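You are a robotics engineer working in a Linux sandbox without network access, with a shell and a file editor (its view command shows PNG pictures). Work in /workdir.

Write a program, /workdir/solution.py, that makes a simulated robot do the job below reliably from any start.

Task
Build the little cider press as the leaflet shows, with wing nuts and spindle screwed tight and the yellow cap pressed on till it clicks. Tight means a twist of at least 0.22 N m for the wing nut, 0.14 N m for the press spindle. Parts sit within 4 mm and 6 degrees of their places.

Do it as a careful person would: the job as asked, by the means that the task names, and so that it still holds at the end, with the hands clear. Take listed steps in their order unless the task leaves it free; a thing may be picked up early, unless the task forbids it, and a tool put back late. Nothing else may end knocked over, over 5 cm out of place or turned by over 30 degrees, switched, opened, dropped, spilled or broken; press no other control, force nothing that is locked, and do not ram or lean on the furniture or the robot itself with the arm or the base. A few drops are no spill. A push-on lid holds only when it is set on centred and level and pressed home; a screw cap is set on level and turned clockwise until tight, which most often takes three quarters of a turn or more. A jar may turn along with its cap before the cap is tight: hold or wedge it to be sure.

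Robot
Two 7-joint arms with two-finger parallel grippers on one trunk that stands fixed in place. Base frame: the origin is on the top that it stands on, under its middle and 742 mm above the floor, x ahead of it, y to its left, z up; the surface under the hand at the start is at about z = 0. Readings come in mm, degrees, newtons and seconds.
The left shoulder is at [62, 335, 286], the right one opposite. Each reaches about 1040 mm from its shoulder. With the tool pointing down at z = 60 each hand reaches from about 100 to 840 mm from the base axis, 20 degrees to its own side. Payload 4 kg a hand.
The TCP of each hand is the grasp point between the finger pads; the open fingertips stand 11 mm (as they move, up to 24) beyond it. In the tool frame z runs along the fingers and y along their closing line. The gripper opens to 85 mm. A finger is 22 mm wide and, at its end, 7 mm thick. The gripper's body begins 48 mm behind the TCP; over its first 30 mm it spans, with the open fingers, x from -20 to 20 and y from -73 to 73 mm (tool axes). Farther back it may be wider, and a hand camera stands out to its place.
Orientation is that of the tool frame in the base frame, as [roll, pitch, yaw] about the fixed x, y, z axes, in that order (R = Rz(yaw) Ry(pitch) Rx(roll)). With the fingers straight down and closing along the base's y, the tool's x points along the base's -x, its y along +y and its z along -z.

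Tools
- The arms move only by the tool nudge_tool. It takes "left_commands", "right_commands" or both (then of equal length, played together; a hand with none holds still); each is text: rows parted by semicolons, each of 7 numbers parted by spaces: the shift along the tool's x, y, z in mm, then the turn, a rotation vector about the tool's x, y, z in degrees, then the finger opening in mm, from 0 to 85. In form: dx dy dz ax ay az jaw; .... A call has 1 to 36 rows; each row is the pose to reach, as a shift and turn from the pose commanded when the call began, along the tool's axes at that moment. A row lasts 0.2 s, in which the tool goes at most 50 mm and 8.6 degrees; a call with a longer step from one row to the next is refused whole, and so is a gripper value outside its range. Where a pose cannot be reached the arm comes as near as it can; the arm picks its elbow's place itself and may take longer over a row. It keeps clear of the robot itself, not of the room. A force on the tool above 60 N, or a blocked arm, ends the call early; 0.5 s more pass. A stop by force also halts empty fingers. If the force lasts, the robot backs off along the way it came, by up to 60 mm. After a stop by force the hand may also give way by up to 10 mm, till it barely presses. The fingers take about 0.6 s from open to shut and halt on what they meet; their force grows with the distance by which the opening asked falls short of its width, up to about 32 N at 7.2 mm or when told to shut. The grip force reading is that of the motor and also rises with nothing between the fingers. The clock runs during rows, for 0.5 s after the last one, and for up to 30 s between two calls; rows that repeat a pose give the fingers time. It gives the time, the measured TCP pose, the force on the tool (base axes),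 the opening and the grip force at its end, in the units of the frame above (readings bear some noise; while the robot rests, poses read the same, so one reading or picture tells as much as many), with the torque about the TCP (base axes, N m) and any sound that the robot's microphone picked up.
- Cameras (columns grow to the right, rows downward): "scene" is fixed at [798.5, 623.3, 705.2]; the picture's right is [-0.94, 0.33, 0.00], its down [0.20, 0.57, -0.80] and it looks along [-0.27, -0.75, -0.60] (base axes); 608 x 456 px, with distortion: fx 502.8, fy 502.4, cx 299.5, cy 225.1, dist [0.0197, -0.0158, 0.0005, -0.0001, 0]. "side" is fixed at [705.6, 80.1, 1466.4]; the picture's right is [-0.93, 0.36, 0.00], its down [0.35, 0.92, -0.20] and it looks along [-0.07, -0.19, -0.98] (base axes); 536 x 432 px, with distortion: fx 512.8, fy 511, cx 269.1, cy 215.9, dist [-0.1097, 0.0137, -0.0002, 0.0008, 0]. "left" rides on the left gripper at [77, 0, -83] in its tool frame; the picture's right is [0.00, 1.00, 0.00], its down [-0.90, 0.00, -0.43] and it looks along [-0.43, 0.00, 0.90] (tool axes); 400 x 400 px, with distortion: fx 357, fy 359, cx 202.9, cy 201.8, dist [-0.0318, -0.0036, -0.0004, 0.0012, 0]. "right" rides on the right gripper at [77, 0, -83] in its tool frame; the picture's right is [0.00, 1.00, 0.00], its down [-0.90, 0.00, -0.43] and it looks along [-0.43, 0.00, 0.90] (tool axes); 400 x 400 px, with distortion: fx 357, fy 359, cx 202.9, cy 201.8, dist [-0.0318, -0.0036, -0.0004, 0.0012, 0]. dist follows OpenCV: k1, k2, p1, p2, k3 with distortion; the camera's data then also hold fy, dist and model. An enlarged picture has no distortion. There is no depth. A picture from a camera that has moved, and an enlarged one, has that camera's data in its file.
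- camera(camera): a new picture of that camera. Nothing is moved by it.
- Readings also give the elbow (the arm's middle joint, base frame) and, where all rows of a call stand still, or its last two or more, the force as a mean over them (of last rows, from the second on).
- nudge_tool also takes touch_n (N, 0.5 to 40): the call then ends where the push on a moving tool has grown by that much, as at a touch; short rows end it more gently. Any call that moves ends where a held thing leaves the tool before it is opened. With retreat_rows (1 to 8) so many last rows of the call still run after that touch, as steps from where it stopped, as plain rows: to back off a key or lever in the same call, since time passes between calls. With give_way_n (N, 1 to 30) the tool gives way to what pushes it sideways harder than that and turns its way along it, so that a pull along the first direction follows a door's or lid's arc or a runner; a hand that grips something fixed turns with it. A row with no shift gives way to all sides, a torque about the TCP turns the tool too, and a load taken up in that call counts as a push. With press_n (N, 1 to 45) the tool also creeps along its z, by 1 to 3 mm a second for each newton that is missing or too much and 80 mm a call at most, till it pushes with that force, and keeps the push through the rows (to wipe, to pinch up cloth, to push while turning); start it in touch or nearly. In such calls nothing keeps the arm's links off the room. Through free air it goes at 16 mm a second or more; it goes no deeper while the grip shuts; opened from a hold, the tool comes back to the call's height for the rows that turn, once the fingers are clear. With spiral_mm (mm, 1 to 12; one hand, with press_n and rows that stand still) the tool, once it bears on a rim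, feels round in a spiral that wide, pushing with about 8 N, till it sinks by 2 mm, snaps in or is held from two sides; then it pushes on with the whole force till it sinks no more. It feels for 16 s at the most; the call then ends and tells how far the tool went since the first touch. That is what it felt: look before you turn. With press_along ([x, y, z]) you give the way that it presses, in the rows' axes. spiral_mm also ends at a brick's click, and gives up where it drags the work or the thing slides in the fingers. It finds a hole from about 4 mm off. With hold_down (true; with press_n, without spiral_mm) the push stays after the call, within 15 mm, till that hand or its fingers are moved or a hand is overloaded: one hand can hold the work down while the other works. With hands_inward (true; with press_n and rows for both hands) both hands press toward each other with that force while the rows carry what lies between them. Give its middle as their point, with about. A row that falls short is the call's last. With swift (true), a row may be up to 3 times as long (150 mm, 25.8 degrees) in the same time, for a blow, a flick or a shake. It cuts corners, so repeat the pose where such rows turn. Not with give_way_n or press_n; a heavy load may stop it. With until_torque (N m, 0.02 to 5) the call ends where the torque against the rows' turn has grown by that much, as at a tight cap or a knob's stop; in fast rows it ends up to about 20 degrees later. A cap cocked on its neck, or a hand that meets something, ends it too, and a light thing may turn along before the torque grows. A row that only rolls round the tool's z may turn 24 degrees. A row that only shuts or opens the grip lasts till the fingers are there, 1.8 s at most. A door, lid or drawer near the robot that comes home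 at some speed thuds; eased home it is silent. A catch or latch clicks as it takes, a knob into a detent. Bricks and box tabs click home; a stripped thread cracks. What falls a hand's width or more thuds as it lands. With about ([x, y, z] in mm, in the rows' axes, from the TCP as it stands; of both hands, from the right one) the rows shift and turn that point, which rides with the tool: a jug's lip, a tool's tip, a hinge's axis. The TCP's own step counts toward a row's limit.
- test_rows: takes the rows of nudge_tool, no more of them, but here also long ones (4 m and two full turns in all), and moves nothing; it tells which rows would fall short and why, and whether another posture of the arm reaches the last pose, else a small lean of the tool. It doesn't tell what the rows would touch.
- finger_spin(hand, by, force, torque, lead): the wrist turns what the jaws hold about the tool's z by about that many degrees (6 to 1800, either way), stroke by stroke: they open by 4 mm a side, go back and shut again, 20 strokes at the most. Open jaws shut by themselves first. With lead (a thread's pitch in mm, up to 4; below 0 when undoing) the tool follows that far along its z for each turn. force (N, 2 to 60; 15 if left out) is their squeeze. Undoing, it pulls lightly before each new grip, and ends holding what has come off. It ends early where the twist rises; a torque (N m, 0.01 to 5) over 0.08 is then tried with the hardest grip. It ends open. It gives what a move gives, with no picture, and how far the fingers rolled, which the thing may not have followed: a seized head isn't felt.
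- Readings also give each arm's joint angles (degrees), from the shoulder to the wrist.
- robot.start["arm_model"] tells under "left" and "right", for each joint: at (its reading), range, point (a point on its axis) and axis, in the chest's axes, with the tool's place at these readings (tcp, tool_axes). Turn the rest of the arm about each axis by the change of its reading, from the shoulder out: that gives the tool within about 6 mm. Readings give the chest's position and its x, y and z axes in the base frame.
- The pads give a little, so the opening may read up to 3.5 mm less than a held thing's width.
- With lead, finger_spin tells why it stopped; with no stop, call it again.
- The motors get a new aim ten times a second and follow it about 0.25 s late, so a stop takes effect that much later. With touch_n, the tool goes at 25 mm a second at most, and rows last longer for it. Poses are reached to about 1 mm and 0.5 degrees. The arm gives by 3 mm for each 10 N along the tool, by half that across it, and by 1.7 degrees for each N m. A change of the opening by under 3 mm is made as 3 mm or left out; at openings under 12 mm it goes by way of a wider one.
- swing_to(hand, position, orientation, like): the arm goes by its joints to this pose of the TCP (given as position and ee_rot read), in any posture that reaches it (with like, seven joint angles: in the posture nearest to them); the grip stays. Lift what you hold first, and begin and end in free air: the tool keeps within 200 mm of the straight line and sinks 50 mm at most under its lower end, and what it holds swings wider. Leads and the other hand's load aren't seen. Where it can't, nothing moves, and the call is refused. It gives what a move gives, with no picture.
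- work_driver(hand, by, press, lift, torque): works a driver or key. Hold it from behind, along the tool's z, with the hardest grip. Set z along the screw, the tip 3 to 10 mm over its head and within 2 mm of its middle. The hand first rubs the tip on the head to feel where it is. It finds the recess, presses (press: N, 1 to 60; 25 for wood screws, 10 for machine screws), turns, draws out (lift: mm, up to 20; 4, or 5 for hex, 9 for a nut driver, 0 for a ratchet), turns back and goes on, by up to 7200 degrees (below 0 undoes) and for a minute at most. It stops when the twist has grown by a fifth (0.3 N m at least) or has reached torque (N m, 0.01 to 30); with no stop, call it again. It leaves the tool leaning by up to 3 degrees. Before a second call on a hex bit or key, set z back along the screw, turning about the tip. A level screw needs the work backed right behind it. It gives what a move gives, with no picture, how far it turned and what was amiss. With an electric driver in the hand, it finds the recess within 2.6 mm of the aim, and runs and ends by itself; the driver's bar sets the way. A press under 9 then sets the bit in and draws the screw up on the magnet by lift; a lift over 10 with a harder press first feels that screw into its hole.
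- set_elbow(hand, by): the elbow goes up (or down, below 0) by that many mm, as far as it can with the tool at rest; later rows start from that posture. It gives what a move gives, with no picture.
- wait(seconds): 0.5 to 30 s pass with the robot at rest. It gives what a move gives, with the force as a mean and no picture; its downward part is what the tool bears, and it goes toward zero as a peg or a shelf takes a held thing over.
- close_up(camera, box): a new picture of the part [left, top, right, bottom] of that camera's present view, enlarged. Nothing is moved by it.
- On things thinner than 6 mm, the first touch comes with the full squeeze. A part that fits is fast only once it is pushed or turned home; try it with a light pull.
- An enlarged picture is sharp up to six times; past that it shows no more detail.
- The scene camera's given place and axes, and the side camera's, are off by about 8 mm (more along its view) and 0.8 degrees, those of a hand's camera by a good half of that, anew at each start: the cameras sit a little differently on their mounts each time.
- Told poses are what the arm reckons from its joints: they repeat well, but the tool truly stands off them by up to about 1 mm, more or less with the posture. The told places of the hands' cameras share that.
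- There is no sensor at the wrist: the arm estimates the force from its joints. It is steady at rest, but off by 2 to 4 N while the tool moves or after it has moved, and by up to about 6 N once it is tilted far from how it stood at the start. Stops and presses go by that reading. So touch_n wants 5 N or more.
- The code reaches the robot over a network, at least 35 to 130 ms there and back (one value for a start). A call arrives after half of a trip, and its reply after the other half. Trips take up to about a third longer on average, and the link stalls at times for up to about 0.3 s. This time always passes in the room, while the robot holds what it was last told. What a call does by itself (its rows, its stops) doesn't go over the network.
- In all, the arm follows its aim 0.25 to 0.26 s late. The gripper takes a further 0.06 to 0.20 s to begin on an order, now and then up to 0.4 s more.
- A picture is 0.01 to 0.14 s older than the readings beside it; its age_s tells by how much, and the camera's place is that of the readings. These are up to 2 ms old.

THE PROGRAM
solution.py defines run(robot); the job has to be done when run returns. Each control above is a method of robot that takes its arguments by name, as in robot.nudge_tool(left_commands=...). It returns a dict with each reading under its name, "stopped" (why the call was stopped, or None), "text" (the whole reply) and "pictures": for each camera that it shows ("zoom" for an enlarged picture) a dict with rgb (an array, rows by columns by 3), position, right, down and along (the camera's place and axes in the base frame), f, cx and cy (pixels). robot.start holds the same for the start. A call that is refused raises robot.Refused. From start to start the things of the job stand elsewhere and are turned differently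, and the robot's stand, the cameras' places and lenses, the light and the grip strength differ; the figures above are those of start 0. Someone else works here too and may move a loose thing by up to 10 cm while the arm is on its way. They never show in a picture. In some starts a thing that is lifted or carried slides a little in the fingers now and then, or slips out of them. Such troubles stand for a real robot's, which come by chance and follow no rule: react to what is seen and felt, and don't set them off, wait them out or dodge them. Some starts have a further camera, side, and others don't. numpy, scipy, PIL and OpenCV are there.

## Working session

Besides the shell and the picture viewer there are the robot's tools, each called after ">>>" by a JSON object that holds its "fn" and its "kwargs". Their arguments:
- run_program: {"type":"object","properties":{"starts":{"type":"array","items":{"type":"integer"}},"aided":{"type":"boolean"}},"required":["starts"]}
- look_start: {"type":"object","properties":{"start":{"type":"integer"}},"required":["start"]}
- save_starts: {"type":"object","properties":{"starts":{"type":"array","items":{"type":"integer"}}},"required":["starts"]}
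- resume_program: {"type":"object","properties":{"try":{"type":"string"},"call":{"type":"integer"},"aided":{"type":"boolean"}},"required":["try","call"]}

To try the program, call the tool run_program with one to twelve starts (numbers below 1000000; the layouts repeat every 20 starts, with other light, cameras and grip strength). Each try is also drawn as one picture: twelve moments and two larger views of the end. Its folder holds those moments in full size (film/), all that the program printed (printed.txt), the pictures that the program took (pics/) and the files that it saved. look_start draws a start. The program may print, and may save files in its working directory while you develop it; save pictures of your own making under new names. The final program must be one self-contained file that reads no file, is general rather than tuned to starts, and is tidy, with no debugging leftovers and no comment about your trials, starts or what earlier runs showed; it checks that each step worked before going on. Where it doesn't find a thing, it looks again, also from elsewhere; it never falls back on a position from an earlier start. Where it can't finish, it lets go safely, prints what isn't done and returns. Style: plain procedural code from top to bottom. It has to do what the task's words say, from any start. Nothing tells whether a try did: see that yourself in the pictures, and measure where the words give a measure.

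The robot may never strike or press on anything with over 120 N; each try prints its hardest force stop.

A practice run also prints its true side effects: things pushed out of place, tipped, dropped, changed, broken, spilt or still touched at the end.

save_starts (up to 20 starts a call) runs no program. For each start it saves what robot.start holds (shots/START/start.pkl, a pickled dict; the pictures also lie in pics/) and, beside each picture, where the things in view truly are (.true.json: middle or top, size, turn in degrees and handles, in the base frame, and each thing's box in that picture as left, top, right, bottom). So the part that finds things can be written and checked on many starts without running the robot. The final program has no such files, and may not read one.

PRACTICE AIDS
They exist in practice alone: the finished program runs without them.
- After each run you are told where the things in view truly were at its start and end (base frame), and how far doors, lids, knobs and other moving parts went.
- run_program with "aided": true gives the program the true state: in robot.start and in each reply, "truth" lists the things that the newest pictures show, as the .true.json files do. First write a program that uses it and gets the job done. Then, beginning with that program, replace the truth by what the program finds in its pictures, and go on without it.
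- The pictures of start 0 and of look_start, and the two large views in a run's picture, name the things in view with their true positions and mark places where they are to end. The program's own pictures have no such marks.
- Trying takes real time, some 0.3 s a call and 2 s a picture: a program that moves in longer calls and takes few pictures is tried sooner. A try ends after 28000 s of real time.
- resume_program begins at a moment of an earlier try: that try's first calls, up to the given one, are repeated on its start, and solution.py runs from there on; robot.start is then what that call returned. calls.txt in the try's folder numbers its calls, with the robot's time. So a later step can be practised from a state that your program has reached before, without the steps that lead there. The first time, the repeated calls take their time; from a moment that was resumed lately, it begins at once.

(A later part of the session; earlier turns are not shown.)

>>> {"fn": "run_program", "kwargs": {"starts": [54,55,56,57,58,59,60,61,62,63,64,65]}}

```text
start 54: the program ran to its end; ended at 1592 s after 908 calls; force stops 0; side effects: none; picture: runs/030_start54/film.png
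truly, at the start (base frame, mm): oak stave middle [577.0, -480.0, 65.0], turned 90.0 degrees; oak stave middle [577.0, -434.0, 65.0], turned 90.0 degrees; oak stave middle [577.0, -388.0, 65.0], turned 90.0 degrees; oak stave middle [577.0, -342.0, 65.0], turned 90.0 degrees; oak stave middle [577.0, -296.0, 65.0], turned 90.0 degrees; oak stave middle [509.0, -480.0, 65.0], turned 90.0 degrees; oak stave middle [509.0, -434.0, 65.0], turned 90.0 degrees; oak stave middle [509.0, -388.0, 65.0], turned 90.0 degrees; oak stave middle [509.0, -342.0, 65.0], turned 90.0 degrees; oak stave middle [509.0, -296.0, 65.0], turned 90.0 degrees; steel hoop middle [380.0, -385.0, 24.0], turned 90.0 degrees; pressing plate middle [360.0, 135.0, 41.0], turned 90.0 degrees; pressing block middle [345.0, 270.0, 40.0], turned 90.0 degrees; cross beam middle [565.0, -95.0, 22.0], turned 90.0 degrees; press handle middle [465.0, 165.0, 19.0], turned 90.0 degrees; wing nut middle [555.0, 180.0, 24.0], turned 90.0 degrees
truly, at the end (base frame, mm): oak stave middle [441.0, -143.0, 91.0], turned -54.0 degrees; oak stave middle [405.0, -155.0, 91.0], turned -90.0 degrees; oak stave middle [370.0, -143.0, 91.0], turned 54.0 degrees; oak stave middle [441.0, -46.0, 91.0], turned -126.0 degrees; oak stave middle [348.0, -76.0, 91.0], turned -19.0 degrees; oak stave middle [462.0, -113.0, 91.0], turned 162.0 degrees; oak stave middle [462.0, -76.0, 91.0], turned -163.0 degrees; oak stave middle [349.0, -113.0, 91.0], turned -162.0 degrees; oak stave middle [370.0, -47.0, 91.0], turned 126.0 degrees; oak stave middle [406.0, -35.0, 91.0], turned 90.0 degrees; steel hoop middle [406.0, -95.0, 135.0], turned 87.0 degrees; pressing plate middle [405.0, -94.0, 87.0], turned 94.0 degrees;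 pressing block middle [405.0, -94.0, 100.0], turned 90.0 degrees; cross beam middle [405.0, -94.0, 180.0], turned 90.0 degrees; press handle middle [406.0, -94.0, 213.0], turned 91.0 degrees; wing nut middle [406.0, 13.0, 201.0], turned 93.0 degrees
 235 Trying again: the stave slipped out of the fingers.
 730 Trying again: the spindle slipped out of the fingers.
 908 The press is built.

start 55: the program ran to its end; ended at 1495 s after 886 calls; force stops 0; side effects: none; picture: runs/030_start55/film.png
truly, at the start (base frame, mm): oak stave middle [627.0, -530.0, 65.0], turned 90.0 degrees; oak stave middle [627.0, -484.0, 65.0], turned 90.0 degrees; oak stave middle [627.0, -438.0, 65.0], turned 90.0 degrees; oak stave middle [627.0, -392.0, 65.0], turned 90.0 degrees; oak stave middle [627.0, -346.0, 65.0], turned 90.0 degrees; oak stave middle [559.0, -530.0, 65.0], turned 90.0 degrees; oak stave middle [559.0, -484.0, 65.0], turned 90.0 degrees; oak stave middle [559.0, -438.0, 65.0], turned 90.0 degrees; oak stave middle [559.0, -392.0, 65.0], turned 90.0 degrees; oak stave middle [559.0, -346.0, 65.0], turned 90.0 degrees; steel hoop middle [430.0, -435.0, 24.0], turned 90.0 degrees; pressing plate middle [410.0, 85.0, 41.0], turned 90.0 degrees; pressing block middle [395.0, 220.0, 40.0], turned 90.0 degrees; cross beam middle [615.0, -145.0, 22.0], turned 90.0 degrees; press handle middle [515.0, 115.0, 19.0], turned 90.0 degrees; wing nut middle [605.0, 130.0, 24.0], turned 90.0 degrees
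truly, at the end (base frame, mm): oak stave middle [491.0, -193.0, 91.0], turned 126.0 degrees; oak stave middle [455.0, -205.0, 91.0], turned -90.0 degrees; oak stave middle [512.0, -126.0, 91.0], turned -162.0 degrees; oak stave middle [490.0, -96.0, 91.0], turned -126.0 degrees; oak stave middle [398.0, -126.0, 91.0], turned 162.0 degrees; oak stave middle [512.0, -163.0, 91.0], turned 162.0 degrees; oak stave middle [420.0, -193.0, 91.0], turned -126.0 degrees; oak stave middle [398.0, -163.0, 91.0], turned -162.0 degrees; oak stave middle [420.0, -96.0, 91.0], turned 126.0 degrees; oak stave middle [455.0, -85.0, 91.0], turned -90.0 degrees; steel hoop middle [455.0, -145.0, 135.0], turned 127.0 degrees; pressing plate middle [456.0, -144.0, 87.0], turned 90.0 degrees; pressing block middle [457.0, -144.0, 100.0], turned 90.0 degrees; cross beam middle [455.0, -145.0, 180.0], turned 90.0 degrees; press handle middle [455.0, -145.0, 213.0], turned 95.0 degrees; wing nut middle [455.0, -37.0, 201.0], turned 61.0 degrees
 886 The press is built.

start 56: the program ran to its end; ended at 1460 s after 829 calls; force stops 0; side effects: none; picture: runs/030_start56/film.png
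truly, at the start (base frame, mm): oak stave middle [281.0, -323.0, 65.0], turned 45.0 degrees; oak stave middle [313.0, -291.0, 65.0], turned 45.0 degrees; oak stave middle [346.0, -258.0, 65.0], turned 45.0 degrees; oak stave middle [378.0, -225.0, 65.0], turned 45.0 degrees; oak stave middle [411.0, -193.0, 65.0], turned 45.0 degrees; oak stave middle [233.0, -275.0, 65.0], turned 45.0 degrees; oak stave middle [265.0, -242.0, 65.0], turned 45.0 degrees; oak stave middle [298.0, -210.0, 65.0], turned 45.0 degrees; oak stave middle [330.0, -177.0, 65.0], turned 45.0 degrees; oak stave middle [363.0, -145.0, 65.0], turned 45.0 degrees; steel hoop middle [209.0, -117.0, 24.0], turned 45.0 degrees; pressing plate middle [562.0, 265.0, 41.0], turned 45.0 degrees; pressing block middle [647.0, 371.0, 40.0], turned 45.0 degrees; cross beam middle [544.0, -42.0, 22.0], turned 45.0 degrees; press handle middle [658.0, 212.0, 19.0], turned 45.0 degrees; wing nut middle [732.0, 159.0, 24.0], turned 45.0 degrees
truly, at the end (base frame, mm): oak stave middle [422.0, 12.0, 91.0], turned 80.0 degrees; oak stave middle [388.0, 30.0, 91.0], turned 45.0 degrees; oak stave middle [485.0, 44.0, 91.0], turned -27.0 degrees; oak stave middle [490.0, 80.0, 91.0], turned 9.0 degrees; oak stave middle [441.0, 131.0, 91.0], turned 81.0 degrees; oak stave middle [458.0, 18.0, 91.0], turned 117.0 degrees; oak stave middle [372.0, 62.0, 91.0], turned 9.0 degrees; oak stave middle [378.0, 99.0, 91.0], turned -28.0 degrees; oak stave middle [404.0, 125.0, 91.0], turned 116.0 degrees; oak stave middle [473.0, 114.0, 91.0], turned -135.0 degrees; steel hoop middle [432.0, 72.0, 135.0], turned 47.0 degrees; pressing plate middle [433.0, 72.0, 87.0], turned 47.0 degrees; pressing block middle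 [433.0, 73.0, 100.0], turned -136.0 degrees; cross beam middle [432.0, 71.0, 180.0], turned 45.0 degrees; press handle middle [432.0, 71.0, 213.0], turned -131.0 degrees; wing nut middle [508.0, 148.0, 201.0], turned -91.0 degrees
 829 The press is built.

start 57: the program ran to its end; ended at 1480 s after 856 calls; force stops 0; side effects: none; picture: runs/030_start57/film.png
truly, at the start (base frame, mm): oak stave middle [281.0, -323.0, 65.0], turned 45.0 degrees; oak stave middle [313.0, -291.0, 65.0], turned 45.0 degrees; oak stave middle [346.0, -258.0, 65.0], turned 45.0 degrees; oak stave middle [378.0, -225.0, 65.0], turned 45.0 degrees; oak stave middle [411.0, -193.0, 65.0], turned 45.0 degrees; oak stave middle [233.0, -275.0, 65.0], turned 45.0 degrees; oak stave middle [265.0, -242.0, 65.0], turned 45.0 degrees; oak stave middle [298.0, -210.0, 65.0], turned 45.0 degrees; oak stave middle [330.0, -177.0, 65.0], turned 45.0 degrees; oak stave middle [363.0, -145.0, 65.0], turned 45.0 degrees; steel hoop middle [209.0, -117.0, 24.0], turned 45.0 degrees; pressing plate middle [562.0, 265.0, 41.0], turned 45.0 degrees; pressing block middle [647.0, 371.0, 40.0], turned 45.0 degrees; cross beam middle [544.0, -42.0, 22.0], turned 45.0 degrees; press handle middle [658.0, 212.0, 19.0], turned 45.0 degrees; wing nut middle [732.0, 159.0, 24.0], turned 45.0 degrees
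truly, at the end (base frame, mm): oak stave middle [422.0, 11.0, 91.0], turned 81.0 degrees; oak stave middle [390.0, 28.0, 91.0], turned 45.0 degrees; oak stave middle [485.0, 44.0, 91.0], turned -27.0 degrees; oak stave middle [491.0, 80.0, 91.0], turned 9.0 degrees; oak stave middle [441.0, 130.0, 91.0], turned 81.0 degrees; oak stave middle [459.0, 18.0, 91.0], turned 117.0 degrees; oak stave middle [373.0, 62.0, 91.0], turned 9.0 degrees; oak stave middle [378.0, 98.0, 91.0], turned -28.0 degrees; oak stave middle [405.0, 124.0, 91.0], turned 117.0 degrees; oak stave middle [474.0, 113.0, 91.0], turned -135.0 degrees; steel hoop middle [431.0, 71.0, 135.0], turned -100.0 degrees; pressing plate middle [433.0, 71.0, 87.0], turned 45.0 degrees; pressing block middle [434.0, 71.0, 100.0], turned -135.0 degrees; cross beam middle [432.0, 70.0, 180.0], turned 45.0 degrees; press handle middle [432.0, 69.0, 213.0], turned 48.0 degrees; wing nut middle [508.0, 147.0, 201.0], turned -68.0 degrees
 856 The press is built.

start 58: the program ran to its end; ended at 1456 s after 856 calls; force stops 0; side effects: none; picture: runs/030_start58/film.png
truly, at the start (base frame, mm): oak stave middle [627.0, -530.0, 65.0], turned 90.0 degrees; oak stave middle [627.0, -484.0, 65.0], turned 90.0 degrees; oak stave middle [627.0, -438.0, 65.0], turned 90.0 degrees; oak stave middle [627.0, -392.0, 65.0], turned 90.0 degrees; oak stave middle [627.0, -346.0, 65.0], turned 90.0 degrees; oak stave middle [559.0, -530.0, 65.0], turned 90.0 degrees; oak stave middle [559.0, -484.0, 65.0], turned 90.0 degrees; oak stave middle [559.0, -438.0, 65.0], turned 90.0 degrees; oak stave middle [559.0, -392.0, 65.0], turned 90.0 degrees; oak stave middle [559.0, -346.0, 65.0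], turned 90.0 degrees; steel hoop middle [430.0, -435.0, 24.0], turned 90.0 degrees; pressing plate middle [410.0, 85.0, 41.0], turned 90.0 degrees; pressing block middle [395.0, 220.0, 40.0], turned 90.0 degrees; cross beam middle [615.0, -145.0, 22.0], turned 90.0 degrees; press handle middle [515.0, 115.0, 19.0], turned 90.0 degrees; wing nut middle [605.0, 130.0, 24.0], turned 90.0 degrees
truly, at the end (base frame, mm): oak stave middle [490.0, -193.0, 91.0], turned 126.0 degrees; oak stave middle [455.0, -204.0, 91.0], turned -90.0 degrees; oak stave middle [512.0, -126.0, 91.0], turned -162.0 degrees; oak stave middle [490.0, -96.0, 91.0], turned -126.0 degrees; oak stave middle [419.0, -96.0, 91.0], turned 126.0 degrees; oak stave middle [512.0, -163.0, 91.0], turned 162.0 degrees; oak stave middle [419.0, -193.0, 91.0], turned -126.0 degrees; oak stave middle [397.0, -163.0, 91.0], turned -162.0 degrees; oak stave middle [398.0, -126.0, 91.0], turned 162.0 degrees; oak stave middle [455.0, -84.0, 91.0], turned -90.0 degrees; steel hoop middle [456.0, -144.0, 135.0], turned 118.0 degrees; pressing plate middle [456.0, -144.0, 87.0], turned -26.0 degrees; pressing block middle [456.0, -145.0, 100.0], turned 90.0 degrees; cross beam middle [455.0, -144.0, 180.0], turned 90.0 degrees; press handle middle [455.0, -144.0, 213.0], turned 93.0 degrees; wing nut middle [455.0, -37.0, 201.0], turned 156.0 degrees
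 856 The press is built.

start 59: the program ran to its end; ended at 1373 s after 804 calls; force stops 0; side effects: none; picture: runs/030_start59/film.png
truly, at the start (base frame, mm): oak stave middle [627.0, -530.0, 65.0], turned 90.0 degrees; oak stave middle [627.0, -484.0, 65.0], turned 90.0 degrees; oak stave middle [627.0, -438.0, 65.0], turned 90.0 degrees; oak stave middle [627.0, -392.0, 65.0], turned 90.0 degrees; oak stave middle [627.0, -346.0, 65.0], turned 90.0 degrees; oak stave middle [559.0, -530.0, 65.0], turned 90.0 degrees; oak stave middle [559.0, -484.0, 65.0], turned 90.0 degrees; oak stave middle [559.0, -438.0, 65.0], turned 90.0 degrees; oak stave middle [559.0, -392.0, 65.0], turned 90.0 degrees; oak stave middle [559.0, -346.0, 65.0], turned 90.0 degrees; steel hoop middle [430.0, -435.0, 24.0], turned 90.0 degrees; pressing plate middle [410.0, 85.0, 41.0], turned 90.0 degrees; pressing block middle [395.0, 220.0, 40.0], turned 90.0 degrees; cross beam middle [615.0, -145.0, 22.0], turned 90.0 degrees; press handle middle [515.0, 115.0, 19.0], turned 90.0 degrees; wing nut middle [605.0, 130.0, 24.0], turned 90.0 degrees
truly, at the end (base frame, mm): oak stave middle [491.0, -193.0, 91.0], turned 126.0 degrees; oak stave middle [455.0, -205.0, 91.0], turned -90.0 degrees; oak stave middle [513.0, -126.0, 91.0], turned -162.0 degrees; oak stave middle [491.0, -96.0, 91.0], turned -126.0 degrees; oak stave middle [420.0, -96.0, 91.0], turned 126.0 degrees; oak stave middle [512.0, -163.0, 91.0], turned 162.0 degrees; oak stave middle [420.0, -193.0, 91.0], turned -126.0 degrees; oak stave middle [399.0, -163.0, 91.0], turned -162.0 degrees; oak stave middle [399.0, -126.0, 91.0], turned 162.0 degrees; oak stave middle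 [456.0, -85.0, 91.0], turned -91.0 degrees; steel hoop middle [456.0, -145.0, 135.0], turned 121.0 degrees; pressing plate middle [456.0, -144.0, 87.0], turned -29.0 degrees; pressing block middle [456.0, -144.0, 100.0], turned 90.0 degrees; cross beam middle [455.0, -146.0, 180.0], turned 90.0 degrees; press handle middle [455.0, -146.0, 213.0], turned 91.0 degrees; wing nut middle [456.0, -37.0, 201.0], turned 73.0 degrees
 648 Trying again: the spindle has shifted.
 804 The press is built.

start 60: the program ran to its end; ended at 1526 s after 880 calls; force stops 0; side effects: none; picture: runs/030_start60/film.png
truly, at the start (base frame, mm): oak stave middle [627.0, -530.0, 65.0], turned 90.0 degrees; oak stave middle [627.0, -484.0, 65.0], turned 90.0 degrees; oak stave middle [627.0, -438.0, 65.0], turned 90.0 degrees; oak stave middle [627.0, -392.0, 65.0], turned 90.0 degrees; oak stave middle [627.0, -346.0, 65.0], turned 90.0 degrees; oak stave middle [559.0, -530.0, 65.0], turned 90.0 degrees; oak stave middle [559.0, -484.0, 65.0], turned 90.0 degrees; oak stave middle [559.0, -438.0, 65.0], turned 90.0 degrees; oak stave middle [559.0, -392.0, 65.0], turned 90.0 degrees; oak stave middle [559.0, -346.0, 65.0], turned 90.0 degrees; steel hoop middle [430.0, -435.0, 24.0], turned 90.0 degrees; pressing plate middle [410.0, 85.0, 41.0], turned 90.0 degrees; pressing block middle [395.0, 220.0, 40.0], turned 90.0 degrees; cross beam middle [615.0, -145.0, 22.0], turned 90.0 degrees; press handle middle [515.0, 115.0, 19.0], turned 90.0 degrees; wing nut middle [605.0, 130.0, 24.0], turned 90.0 degrees
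truly, at the end (base frame, mm): oak stave middle [490.0, -193.0, 91.0], turned 126.0 degrees; oak stave middle [455.0, -205.0, 91.0], turned -90.0 degrees; oak stave middle [512.0, -126.0, 91.0], turned -162.0 degrees; oak stave middle [398.0, -126.0, 91.0], turned 162.0 degrees; oak stave middle [398.0, -163.0, 91.0], turned 18.0 degrees; oak stave middle [512.0, -163.0, 91.0], turned 162.0 degrees; oak stave middle [420.0, -193.0, 91.0], turned -126.0 degrees; oak stave middle [490.0, -96.0, 91.0], turned -126.0 degrees; oak stave middle [419.0, -96.0, 91.0], turned 126.0 degrees; oak stave middle [455.0, -85.0, 91.0], turned -90.0 degrees; steel hoop middle [455.0, -145.0, 135.0], turned 120.0 degrees; pressing plate middle [455.0, -144.0, 87.0], turned 90.0 degrees; pressing block middle [455.0, -144.0, 100.0], turned 90.0 degrees; cross beam middle [455.0, -145.0, 180.0], turned 90.0 degrees; press handle middle [455.0, -145.0, 213.0], turned 92.0 degrees; wing nut middle [455.0, -37.0, 201.0], turned 132.0 degrees
 161 Trying again: the stave slipped out of the fingers.
 200 Trying again: the stave needs another grip.
 880 The press is built.

start 61: the program ran to its end; ended at 1546 s after 924 calls; force stops 0; side effects: none; picture: runs/030_start61/film.png
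truly, at the start (base frame, mm): oak stave middle [627.0, -530.0, 65.0], turned 90.0 degrees; oak stave middle [627.0, -484.0, 65.0], turned 90.0 degrees; oak stave middle [627.0, -438.0, 65.0], turned 90.0 degrees; oak stave middle [627.0, -392.0, 65.0], turned 90.0 degrees; oak stave middle [627.0, -346.0, 65.0], turned 90.0 degrees; oak stave middle [559.0, -530.0, 65.0], turned 90.0 degrees; oak stave middle [559.0, -484.0, 65.0], turned 90.0 degrees; oak stave middle [559.0, -438.0, 65.0], turned 90.0 degrees; oak stave middle [559.0, -392.0, 65.0], turned 90.0 degrees; oak stave middle [559.0, -346.0, 65.0], turned 90.0 degrees; steel hoop middle [430.0, -435.0, 24.0], turned 90.0 degrees; pressing plate middle [410.0, 85.0, 41.0], turned 90.0 degrees; pressing block middle [395.0, 220.0, 40.0], turned 90.0 degrees; cross beam middle [615.0, -145.0, 22.0], turned 90.0 degrees; press handle middle [515.0, 115.0, 19.0], turned 90.0 degrees; wing nut middle [605.0, 130.0, 24.0], turned 90.0 degrees
truly, at the end (base frame, mm): oak stave middle [490.0, -193.0, 91.0], turned 126.0 degrees; oak stave middle [455.0, -205.0, 91.0], turned -90.0 degrees; oak stave middle [512.0, -126.0, 91.0], turned -162.0 degrees; oak stave middle [490.0, -96.0, 91.0], turned -126.0 degrees; oak stave middle [420.0, -96.0, 91.0], turned 126.0 degrees; oak stave middle [512.0, -163.0, 91.0], turned 162.0 degrees; oak stave middle [420.0, -193.0, 91.0], turned -126.0 degrees; oak stave middle [398.0, -164.0, 91.0], turned -162.0 degrees; oak stave middle [398.0, -126.0, 91.0], turned 162.0 degrees; oak stave middle [455.0, -85.0, 91.0], turned -90.0 degrees; steel hoop middle [455.0, -145.0, 135.0], turned 69.0 degrees; pressing plate middle [455.0, -145.0, 87.0], turned 90.0 degrees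; pressing block middle [454.0, -145.0, 100.0], turned 90.0 degrees; cross beam middle [455.0, -145.0, 180.0], turned 90.0 degrees; press handle middle [455.0, -145.0, 213.0], turned 93.0 degrees; wing nut middle [455.0, -37.0, 201.0], turned 68.0 degrees
 315 Trying again: the stave slipped out of the fingers.
 364 Trying again: the hoop slipped out of the fingers.
 924 The press is built.

start 62: the program ran to its end; ended at 1381 s after 802 calls; force stops 0; side effects: none; picture: runs/030_start62/film.png
truly, at the start (base frame, mm): oak stave middle [577.0, -480.0, 65.0], turned 90.0 degrees; oak stave middle [577.0, -434.0, 65.0], turned 90.0 degrees; oak stave middle [577.0, -388.0, 65.0], turned 90.0 degrees; oak stave middle [577.0, -342.0, 65.0], turned 90.0 degrees; oak stave middle [577.0, -296.0, 65.0], turned 90.0 degrees; oak stave middle [509.0, -480.0, 65.0], turned 90.0 degrees; oak stave middle [509.0, -434.0, 65.0], turned 90.0 degrees; oak stave middle [509.0, -388.0, 65.0], turned 90.0 degrees; oak stave middle [509.0, -342.0, 65.0], turned 90.0 degrees; oak stave middle [509.0, -296.0, 65.0], turned 90.0 degrees; steel hoop middle [380.0, -385.0, 24.0], turned 90.0 degrees; pressing plate middle [360.0, 135.0, 41.0], turned 90.0 degrees; pressing block middle [345.0, 270.0, 40.0], turned 90.0 degrees; cross beam middle [565.0, -95.0, 22.0], turned 90.0 degrees; press handle middle [465.0, 165.0, 19.0], turned 90.0 degrees; wing nut middle [555.0, 180.0, 24.0], turned 90.0 degrees
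truly, at the end (base frame, mm): oak stave middle [440.0, -143.0, 91.0], turned -54.0 degrees; oak stave middle [405.0, -154.0, 91.0], turned -90.0 degrees; oak stave middle [462.0, -76.0, 91.0], turned -162.0 degrees; oak stave middle [440.0, -46.0, 91.0], turned -126.0 degrees; oak stave middle [348.0, -76.0, 91.0], turned -18.0 degrees; oak stave middle [462.0, -113.0, 91.0], turned 162.0 degrees; oak stave middle [370.0, -143.0, 91.0], turned -126.0 degrees; oak stave middle [348.0, -113.0, 91.0], turned -162.0 degrees; oak stave middle [370.0, -46.0, 91.0], turned 126.0 degrees; oak stave middle [405.0, -34.0, 91.0], turned 90.0 degrees; steel hoop middle [406.0, -95.0, 135.0], turned 116.0 degrees; pressing plate middle [405.0, -94.0, 87.0], turned 94.0 degrees; pressing block middle [406.0, -95.0, 100.0], turned 90.0 degrees; cross beam middle [404.0, -94.0, 180.0], turned 90.0 degrees; press handle middle [404.0, -94.0, 213.0], turned 97.0 degrees; wing nut middle [405.0, 14.0, 201.0], turned 129.0 degrees
 802 The press is built.

start 63: the program ran to its end; ended at 1384 s after 824 calls; force stops 0; side effects: none; picture: runs/030_start63/film.png
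truly, at the start (base frame, mm): oak stave middle [281.0, -323.0, 65.0], turned 45.0 degrees; oak stave middle [313.0, -291.0, 65.0], turned 45.0 degrees; oak stave middle [346.0, -258.0, 65.0], turned 45.0 degrees; oak stave middle [378.0, -225.0, 65.0], turned 45.0 degrees; oak stave middle [411.0, -193.0, 65.0], turned 45.0 degrees; oak stave middle [233.0, -275.0, 65.0], turned 45.0 degrees; oak stave middle [265.0, -242.0, 65.0], turned 45.0 degrees; oak stave middle [298.0, -210.0, 65.0], turned 45.0 degrees; oak stave middle [330.0, -177.0, 65.0], turned 45.0 degrees; oak stave middle [363.0, -145.0, 65.0], turned 45.0 degrees; steel hoop middle [209.0, -117.0, 24.0], turned 45.0 degrees; pressing plate middle [562.0, 265.0, 41.0], turned 45.0 degrees; pressing block middle [647.0, 371.0, 40.0], turned 45.0 degrees; cross beam middle [544.0, -42.0, 22.0], turned 45.0 degrees; press handle middle [658.0, 212.0, 19.0], turned 45.0 degrees; wing nut middle [732.0, 159.0, 24.0], turned 45.0 degrees
truly, at the end (base frame, mm): oak stave middle [422.0, 12.0, 91.0], turned 81.0 degrees; oak stave middle [389.0, 29.0, 91.0], turned 45.0 degrees; oak stave middle [485.0, 44.0, 91.0], turned -27.0 degrees; oak stave middle [491.0, 80.0, 91.0], turned 9.0 degrees; oak stave middle [441.0, 130.0, 91.0], turned 81.0 degrees; oak stave middle [459.0, 18.0, 91.0], turned 117.0 degrees; oak stave middle [372.0, 62.0, 91.0], turned 9.0 degrees; oak stave middle [378.0, 98.0, 91.0], turned -27.0 degrees; oak stave middle [405.0, 124.0, 91.0], turned 117.0 degrees; oak stave middle [474.0, 113.0, 91.0], turned -136.0 degrees; steel hoop middle [431.0, 71.0, 135.0], turned 0.0 degrees; pressing plate middle [432.0, 71.0, 87.0], turned 53.0 degrees; pressing block middle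 [431.0, 71.0, 100.0], turned 44.0 degrees; cross beam middle [432.0, 71.0, 180.0], turned 45.0 degrees; press handle middle [432.0, 71.0, 213.0], turned -130.0 degrees; wing nut middle [508.0, 147.0, 201.0], turned -65.0 degrees
 324 Trying again: the hoop is not where it was seen.
 673 Trying again: the spindle has shifted.
 824 The press is built.

start 64: the program ran to its end; ended at 1391 s after 832 calls; force stops 0; side effects: none; picture: runs/030_start64/film.png
truly, at the start (base frame, mm): oak stave middle [281.0, -323.0, 65.0], turned 45.0 degrees; oak stave middle [313.0, -291.0, 65.0], turned 45.0 degrees; oak stave middle [346.0, -258.0, 65.0], turned 45.0 degrees; oak stave middle [378.0, -226.0, 65.0], turned 45.0 degrees; oak stave middle [411.0, -193.0, 65.0], turned 45.0 degrees; oak stave middle [233.0, -275.0, 65.0], turned 45.0 degrees; oak stave middle [265.0, -243.0, 65.0], turned 45.0 degrees; oak stave middle [298.0, -210.0, 65.0], turned 45.0 degrees; oak stave middle [330.0, -177.0, 65.0], turned 45.0 degrees; oak stave middle [363.0, -145.0, 65.0], turned 45.0 degrees; steel hoop middle [209.0, -117.0, 24.0], turned 45.0 degrees; pressing plate middle [562.0, 265.0, 41.0], turned 45.0 degrees; pressing block middle [647.0, 371.0, 40.0], turned 45.0 degrees; cross beam middle [544.0, -42.0, 22.0], turned 45.0 degrees; press handle middle [658.0, 212.0, 19.0], turned 45.0 degrees; wing nut middle [732.0, 159.0, 24.0], turned 45.0 degrees
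truly, at the end (base frame, mm): oak stave middle [422.0, 11.0, 91.0], turned 81.0 degrees; oak stave middle [388.0, 29.0, 91.0], turned 45.0 degrees; oak stave middle [485.0, 44.0, 91.0], turned -28.0 degrees; oak stave middle [491.0, 80.0, 91.0], turned 9.0 degrees; oak stave middle [441.0, 130.0, 91.0], turned 81.0 degrees; oak stave middle [458.0, 17.0, 91.0], turned 117.0 degrees; oak stave middle [372.0, 62.0, 91.0], turned 9.0 degrees; oak stave middle [378.0, 98.0, 91.0], turned -28.0 degrees; oak stave middle [404.0, 124.0, 91.0], turned 117.0 degrees; oak stave middle [474.0, 113.0, 91.0], turned -135.0 degrees; steel hoop middle [430.0, 71.0, 135.0], turned 43.0 degrees; pressing plate middle [431.0, 70.0, 87.0], turned 38.0 degrees; pressing block middle [431.0, 70.0, 100.0], turned 45.0 degrees; cross beam middle [431.0, 71.0, 180.0], turned 45.0 degrees; press handle middle [432.0, 71.0, 213.0], turned 29.0 degrees; wing nut middle [508.0, 147.0, 201.0], turned -95.0 degrees
 832 The press is built.

start 65: the program ran to its end; ended at 1480 s after 847 calls; force stops 0; side effects: none; picture: runs/030_start65/film.png
truly, at the start (base frame, mm): oak stave middle [281.0, -323.0, 65.0], turned 45.0 degrees; oak stave middle [313.0, -291.0, 65.0], turned 45.0 degrees; oak stave middle [346.0, -258.0, 65.0], turned 45.0 degrees; oak stave middle [378.0, -225.0, 65.0], turned 45.0 degrees; oak stave middle [411.0, -193.0, 65.0], turned 45.0 degrees; oak stave middle [233.0, -275.0, 65.0], turned 45.0 degrees; oak stave middle [265.0, -242.0, 65.0], turned 45.0 degrees; oak stave middle [298.0, -210.0, 65.0], turned 45.0 degrees; oak stave middle [330.0, -177.0, 65.0], turned 45.0 degrees; oak stave middle [363.0, -145.0, 65.0],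 turned 45.0 degrees; steel hoop middle [209.0, -117.0, 24.0], turned 45.0 degrees; pressing plate middle [562.0, 265.0, 41.0], turned 45.0 degrees; pressing block middle [647.0, 371.0, 40.0], turned 45.0 degrees; cross beam middle [544.0, -42.0, 22.0], turned 45.0 degrees; press handle middle [658.0, 212.0, 19.0], turned 45.0 degrees; wing nut middle [732.0, 159.0, 24.0], turned 45.0 degrees
truly, at the end (base frame, mm): oak stave middle [422.0, 12.0, 91.0], turned 81.0 degrees; oak stave middle [388.0, 29.0, 91.0], turned 45.0 degrees; oak stave middle [484.0, 44.0, 91.0], turned -27.0 degrees; oak stave middle [490.0, 80.0, 91.0], turned 9.0 degrees; oak stave middle [441.0, 130.0, 91.0], turned 81.0 degrees; oak stave middle [458.0, 17.0, 91.0], turned 116.0 degrees; oak stave middle [372.0, 62.0, 91.0], turned 9.0 degrees; oak stave middle [378.0, 99.0, 91.0], turned -27.0 degrees; oak stave middle [404.0, 125.0, 91.0], turned 117.0 degrees; oak stave middle [474.0, 113.0, 91.0], turned -135.0 degrees; steel hoop middle [432.0, 72.0, 135.0], turned 46.0 degrees; pressing plate middle [431.0, 71.0, 87.0], turned 50.0 degrees; pressing block middle [431.0, 71.0, 100.0], turned 45.0 degrees; cross beam middle [431.0, 71.0, 180.0], turned 45.0 degrees; press handle middle [431.0, 70.0, 213.0], turned 45.0 degrees; wing nut middle [508.0, 147.0, 201.0], turned -94.0 degrees
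 847 The press is built.
```

```bash
cd /workdir; for d in runs/027_* runs/028_* runs/030_*; do echo "$d: $(grep -a 'let_go spindle' $d/log.txt | tail -1| sed 's/.*frame//') $(grep -a 'locate.*spindle' $d/log.txt | sed 's/.*spindle//; s/ v\[.*//' | awk '{gsub(/[][]/,""); printf "(%s,%s) ",$3,$6}') $(grep -a 'let_go handle' $d/log.txt | tail -1| sed 's/.*frame//')"; done | sed 's/  */ /g'
```

```text
runs/027_start20: [ 0.5 -0.1 145. 91.9 0.3 0. ] (9.4,89.1) (7.7,85.5) (0.1,18.7) (-0.8,13.) (-0.7,25.1) (-0.6,23.1) [ -0.1 -0.3 205.7 25.6 -0.1 0. ]
runs/027_start21: [ -1.4 -1.9 145.5 92.4 0.8 0.5] (11.3,87.5) (0.,84.1) (-0.,72.8) [ -0.5 -0.3 206.8 164.9 -0.3 -0.1]
runs/027_start22: [ 0. -0.2 144.3 1.9 0.1 0.2] (10.8,2.6) (-0.,11.8) (0.4,90.1) [ 0.4 -0.3 207. -177.9 -0.1 -0.1]
runs/027_start23: [ -0.6 -0.3 145. 92. -0. -0.2] (10.4,0.8) (0.4,10.2) (-0.,88.2) [ -0.3 -0.5 206.7 -0. 0.3 0. ]
runs/027_start25: [ 1.3 0.3 144.5 1.8 -0.4 -0.5] (10.6,2.6) (0.1,13.8) (-0.1,5.1) [ -0.5 0.7 206.7 7.3 0.2 -0.2]
runs/027_start26: [ 0.2 0.7 144.7 2.1 0.1 -0. ] (10.1,1.9) (6.4,80.9) (-0.5,33.6) (-0.8,2.7) [ 0.2 0.8 206. 4.7 0.2 0.1]
runs/027_start27: [ 0.8 0.6 144.8 91.9 -0. -0.2] (11.1,89.) (-0.2,9.1) (-0.1,89.2) [ 0.5 0.8 206.6 1.1 0.3 0.1]
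runs/027_start28: [ -0.2 0.6 145.1 2. -0.1 -0.2] (10.8,2.9) (0.2,15.7) (0.3,3.) [ 0.3 0.5 205.9 5.1 -0.2 0.1]
runs/027_start29: [ -0.1 -0.3 145. 92.4 0. -0.1] (12.,88.8) (3.6,15.2) (1.6,34.9) (1.4,28.8) (0.6,8.4) (0.8,0.7) [ -0.3 0.1 206.7 -177. -0.2 -0.2]
runs/028_start30: [ -0.4 -0.4 144.6 2. 0.1 0.1] (10.3,88.1) (0.4,76.9) (-0.2,73.3) (-0.3,89.9) (-0.3,-1.7) [ -0.5 0.6 206.5 -179.7 -0.2 -0. ]
runs/028_start31: [ -0. -0.2 144.5 2.1 -0.4 -0.1] (11.4,1.1) (10.8,70.) (8.,54.2) (5.2,39.1) (2.2,82.2) (0.6,14.9) (0.1,1.) [ -0.2 0.3 206.5 -176.9 0.1 -0.1]
runs/028_start32: [ -0.5 0.6 144.8 -178. 0.1 -0. ] (10.,0.) (4.1,53.6) (-0.9,8.4) (-0.6,0.1) [ -0.8 0.5 206.7 -178.1 -0.5 0. ]
runs/028_start33: [ -0.3 0.2 144.5 2. -0.1 0.1] (11.,1.4) (3.7,7.6) (0.2,7.5) (-0.2,-0.5) [ -0.8 0.2 205.7 -178.8 0.2 -0.1]
runs/028_start34: [ -0.5 0.8 145.1 2.2 -0.1 0.3] (9.6,83.5) (-1.1,28.9) (-1.1,86.7) [ -0.4 1.1 206.4 -1.1 -0.2 0.1]
runs/028_start35: [ 0.6 0.2 145. 92.1 0.5 0.1] (10.8,1.3) (0.3,12.7) (-0.2,90.7) [ -0.2 0.2 206.8 2.6 0.5 0.1]
runs/028_start36: [ -0.3 -0.3 145. 2.2 0. 0.4] (11.1,0.6) 
runs/028_start37: [ -0. -0.4 144.5 92.3 0.1 -0. ] (11.2,8.2) (4.7,68.9) (0.4,8.2) (0.2,6.4) [ -0.4 0.3 206.4 8.5 0.2 0.2]
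runs/028_start38: [ -0.4 1. 145.2 1.9 0.5 0.1] (11.,83.5) (-0.,6.) (0.1,81.3) [ -0.1 0.4 206. -6.8 0.2 0.2]
runs/028_start39: [ -0.1 -0.4 144.9 92. 0.2 -0.4] (10.,-1.9) (5.8,79.3) (5.7,53.) (1.2,64.1) (0.9,58.5) (-0.6,14.) (-0.7,90.3) [ -0.3 -0.2 206.4 2.5 0.1 -0.1]
runs/028_start40: [ -1.3 0.6 144.5 1.9 0.2 -0.1] (10.4,0.3) (-0.4,6.3) (-0.4,89.6) [ -0.8 0.5 206.1 1.5 -0.4 0.2]
runs/028_start41: [ 0.9 1. 145.2 -178.2 0.4 0. ] (10.9,86.7) (-0.7,91.2) (-0.4,-2.4) [ -0.3 1.2 207.2 179.3 -0.4 0. ]
runs/030_start54: [ -0.4 0.6 145.4 2.2 -0.1 0. ] (10.1,-0.4) (-1.,12.) (-0.8,-0.5) [ 0.2 0.7 206.8 1.4 -0.3 0.1]
runs/030_start55: [ -0.2 -0.1 145.8 1.9 0.2 0.1] (11.4,88.9) (9.,55.9) (7.1,33.5) (4.8,9.5) (-0.1,7.) (-0.2,2.7) [ -0. 0.5 207. 4.9 0.7 -0.1]
runs/030_start56: [ -0.9 -0.4 144.8 -88.1 0.1 -0.3] (11.8,-0.1) (6.1,75.5) (2.3,39.8) (0.9,10.5) (0.2,1.6) [ -0.6 0.3 206.1 4. -0.1 -0. ]
runs/030_start57: [ 0.8 0.4 144.6 92.1 0.1 0. ] (11.2,89.1) (-0.5,14.9) (-0.8,1.2) [ -0.3 1.1 206.9 3.2 0.3 -0.1]
runs/030_start58: [ -1. 0.4 144.7 1.8 0.2 0.2] (11.2,88.9) (1.,24.6) (0.,16.) (0.1,13.) (0.4,0.7) [ -0.6 -0.2 206.2 -177.6 0.4 -0. ]
runs/030_start59: [ 0.6 -1. 145.1 2.1 0.3 -0.5] (11.6,88.8) (0.4,3.2) (0.1,88.7) [ 0.1 0.2 207. 0.9 0.1 -0. ]
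runs/030_start60: [ 0.5 0.7 144.5 92.1 0. -0.5] (10.4,89.6) (-0.8,5.) (-0.6,90.) [ -0.7 0.9 206.3 -178. -0.2 0. ]
runs/030_start61: [ 0.6 0.5 144.9 1.7 -0.4 0.1] (11.1,89.9) (8.2,22.2) (7.5,24.2) (4.,32.8) (1.4,79.4) (1.9,74.6) (0.5,10.8) (-0.5,0.7) [ -0.6 0.3 206.6 -177.2 -0.4 0.1]
runs/030_start62: [ -0.3 -0.7 145.1 2.2 0. -0.2] (10.3,3.3) (-0.6,14.3) (-1.,4.8) [ -0.8 -0.7 206.7 6.7 -0.5 -0.1]
runs/030_start63: [ -0.8 -0.5 144.4 1.9 0.1 -0. ] (10.5,2.1) (-0.5,8.8) (-0.8,2.3) [ -0.6 0. 206.3 -175.4 -0.2 -0.2]
runs/030_start64: [ 0. 0.2 146.2 2.1 -0.1 0.2] (10.9,-2.9) (0.2,79.5) (0.1,72.) [ -0. 0. 206.4 -16. -0.1 -0. ]
runs/030_start65: [ 0.7 -0.8 145. 91.9 -0. -0. ] (11.4,86.3) (9.8,15.8) (1.4,69.7) (0.9,68.6) (0.2,15.9) (0.4,-1.8) [ 0.3 -0.1 206.5 0.4 0.4 -0.1]
```

```bash
cd /workdir && sed -n '/===== spindle/,/===== handle/p' runs/030_start64/log.txt | cut -c1-210 | sed 's/  */ /g'
```

```text
 674 1126.5 ===== spindle real 2027
 674 1126.5 plan spindle 4 goals left w32/58 grip [ 0. 0. 82.9 30. 0. 180. ] tool [679. 106.4 94.9 -16.1 0. 180. ] joints [-21.0, 14.2, 2.5, 84.7, -0.5, 81.2, 1.2] 
 678 1138.0 inspect left spindle [678.5 106.2 12. -43.9 0. -0. ] d [-0.2 -0.4 -0. -0. 0. 2.2] v[111] q0.76 0.75 0.17 0.76 0.76 0.67 0.64 0.58 0.59 
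 682 1143.4 inspect left spindle [678.4 106.7 12. -42.3 0. -0. ] d [-0.4 0.3 -0. -0. -0. 1.6] v[112] q0.67 0.67 0.10 0.67 0.67 0.58 0.54 0.49 0.52 
 687 1153.2 measure_hold left spindle w 31.6 d [ 0.2 0. -0. -0.2 -0.3 0.1] free [ 0.5 0. -0.4 -0.2 -0.4 0.9] v[113] q0.63 0.63 0.46 0.63 0.63 0.47 0.64 0.64 0.47 
 689 1158.1 send feel<insert left 16 [ 431.1 70.1 229.4 -103.1 0.1 179.9] e [ -0.1 -0.1 -14.7 0. -0.1 -0. ] F [ 1.5 -0.4 -1.7] T [0.06 0.2 0.32] w 31.6 stopped in row 14 (left hand): touch 
 689 1158.1 let_go spindle in press frame [ 0. 0.2 146.2 2.1 -0.1 0.2]
 694 1166.7 locate left spindle [ 0.5 -0.1 10.9 -0.1 -0.4 -2.9] v[114] q0.83 0.84 0.83 0.84 0.84 0.81 0.23 
 698 1174.3 send roll<spin_down left 4 [ 430.8 70.3 228. -126.2 0.1 -179.8] e [ 0.3 0.3 0.4 0.2 -0.1 0.6] F [-2.8 -1.8 0. ] T [ 0.04 -0.12 0.48] w 32.0 
 703 1184.0 send roll<spin_down left 8 [ 431.2 70.8 227.1 -125.8 0.3 -179.8] e [-0.5 0.3 0.9 0.2 -0.2 0.1] F [-3.2 2.1 0.2] T [0.23 0.06 0.31] w 32.0 
 708 1194.0 send roll<spin_down left 8 [ 431.2 70.8 226.3 -125.8 0.2 -179.8] e [-0.4 0.2 1. 0.2 -0.2 0.2] F [-2.6 0.4 0.1] T [0.1 0.08 0.41] w 32.0 
 713 1203.0 send roll<spin_down left 8 [ 431.2 70.6 225.6 -125.8 0. -179.8] e [-0.4 0.1 0.7 0.2 -0. 0.2] F [-1.9 -2.7 0. ] T [ 0.03 -0.02 0.3 ] w 32.0 
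 718 1212.2 send roll<spin_down left 8 [ 431.7 71.4 224.4 -125.7 0. -179.9] e [-1.1 0.2 0.9 0.1 -0.1 0.1] F [-1. 3.9 -0.3] T [0.13 0.25 0.38] w 32.0 
 723 1222.0 send roll<spin_down left 8 [ 431.3 70.6 223.4 -125.8 0. -179.9] e [-0.2 0. 1. 0.1 -0.1 0.2] F [-1.4 -2.7 0.4] T [0.12 0.35 0.23] w 32.0 
 728 1233.9 send roll<spin_down left 8 [ 431.2 70.8 222.7 -125.7 0.4 -179.9] e [-0.4 0.1 0.9 0. -0.4 0.1] F [-0.3 -0.9 -3.5] T [ 0.1 -0.1 0.34] w 32.0 
 733 1243.6 send roll<spin_down left 8 [ 431.3 70.7 221.9 -126.1 0.1 -179.9] e [-0.4 0.1 0.8 0.1 -0.1 0.5] F [-2. -3. 0.3] T [0.03 0.07 0.36] w 32.0 
 738 1252.2 send roll<spin_down left 8 [ 431.3 70.9 220.7 -126. 0. -179.7] e [-0.5 0.1 1.2 0.4 0.1 0.3] F [-2.6 -3.1 -0.7] T [-0.07 0.01 0.36] w 32.0 
 743 1262.9 send roll<spin_down left 8 [ 431.4 70.7 220.4 -125.5 0.2 -179.8] e [-0.4 0.1 0.7 0.2 -0.1 -0.2] F [ 0.5 -2.5 0.3] T [0.29 0.14 0.26] w 32.0 
 748 1273.3 send roll<spin_down left 8 [ 431.5 70.8 219.4 -125.9 0.2 -179.8] e [-0.6 0.1 0.7 0.2 -0.2 0.3] F [-1.3 -2.2 0.5] T [0.05 0.43 0.52] w 32.0 
 753 1281.9 send roll<spin_down left 8 [ 431.2 70.5 218.6 -125.7 0. -179.9] e [-0.1 0.2 0.6 0. -0. 0.1] F [-1.1 -3.2 0.7] T [-0.07 0.27 0.38] w 32.0 
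 758 1291.9 send roll<spin_down left 8 [431.2 70.8 217.9 -47.8 -0.2 180. ] e [ -0.3 0.2 0.5 0.1 0.2 -77.9] F [ 1. 0. -0.3] T [ 0.04 0.43 -0.03] w 31.6 stopped in row 5 (left hand): the torque gr
 763 1298.2 locate left spindle [ 0.5 -0.2 0.2 -0.4 -0.3 79.5] v[115] q0.81 0.80 0.81 0.80 0.78 0.81 0.71 
 767 1304.0 send tighten<screw_down left 4 [ 431.2 70.4 233.8 33.1 0.1 -179.8] e [-0. 0. -0.2 0.2 -0.1 -0.6] F [ 0.9 -0.3 -0.2] T [0.29 0.24 0.73] w 11.9 
 768 1305.4 send tighten<screw_down left 4 [ 431.2 70.4 233.8 29.1 0.1 -179.8] e [-0. 0. -0.2 0.2 -0.1 -0.6] F [ 1.4 -0.2 -0.2] T [-0.06 0.21 0.6 ] w 11.9 
 769 1306.7 send tighten<screw_down left 4 [ 431.5 70.6 233.8 25.3 0.1 -179.8] e [ 0.4 -0. -0.2 0.2 -0.1 -0.8] F [ 1.4 -0.3 -0.3] T [0. 0.14 1.04] w 12.9 
 769 1306.7 tighten ('left', 0.36) True 
 774 1311.4 locate left spindle [ 0.3 -0.4 0.1 -0.4 -0.4 72. ] v[116] q0.84 0.85 0.84 0.84 0.83 0.83 0.62 
 774 1311.4 ===== handle real 2407
```

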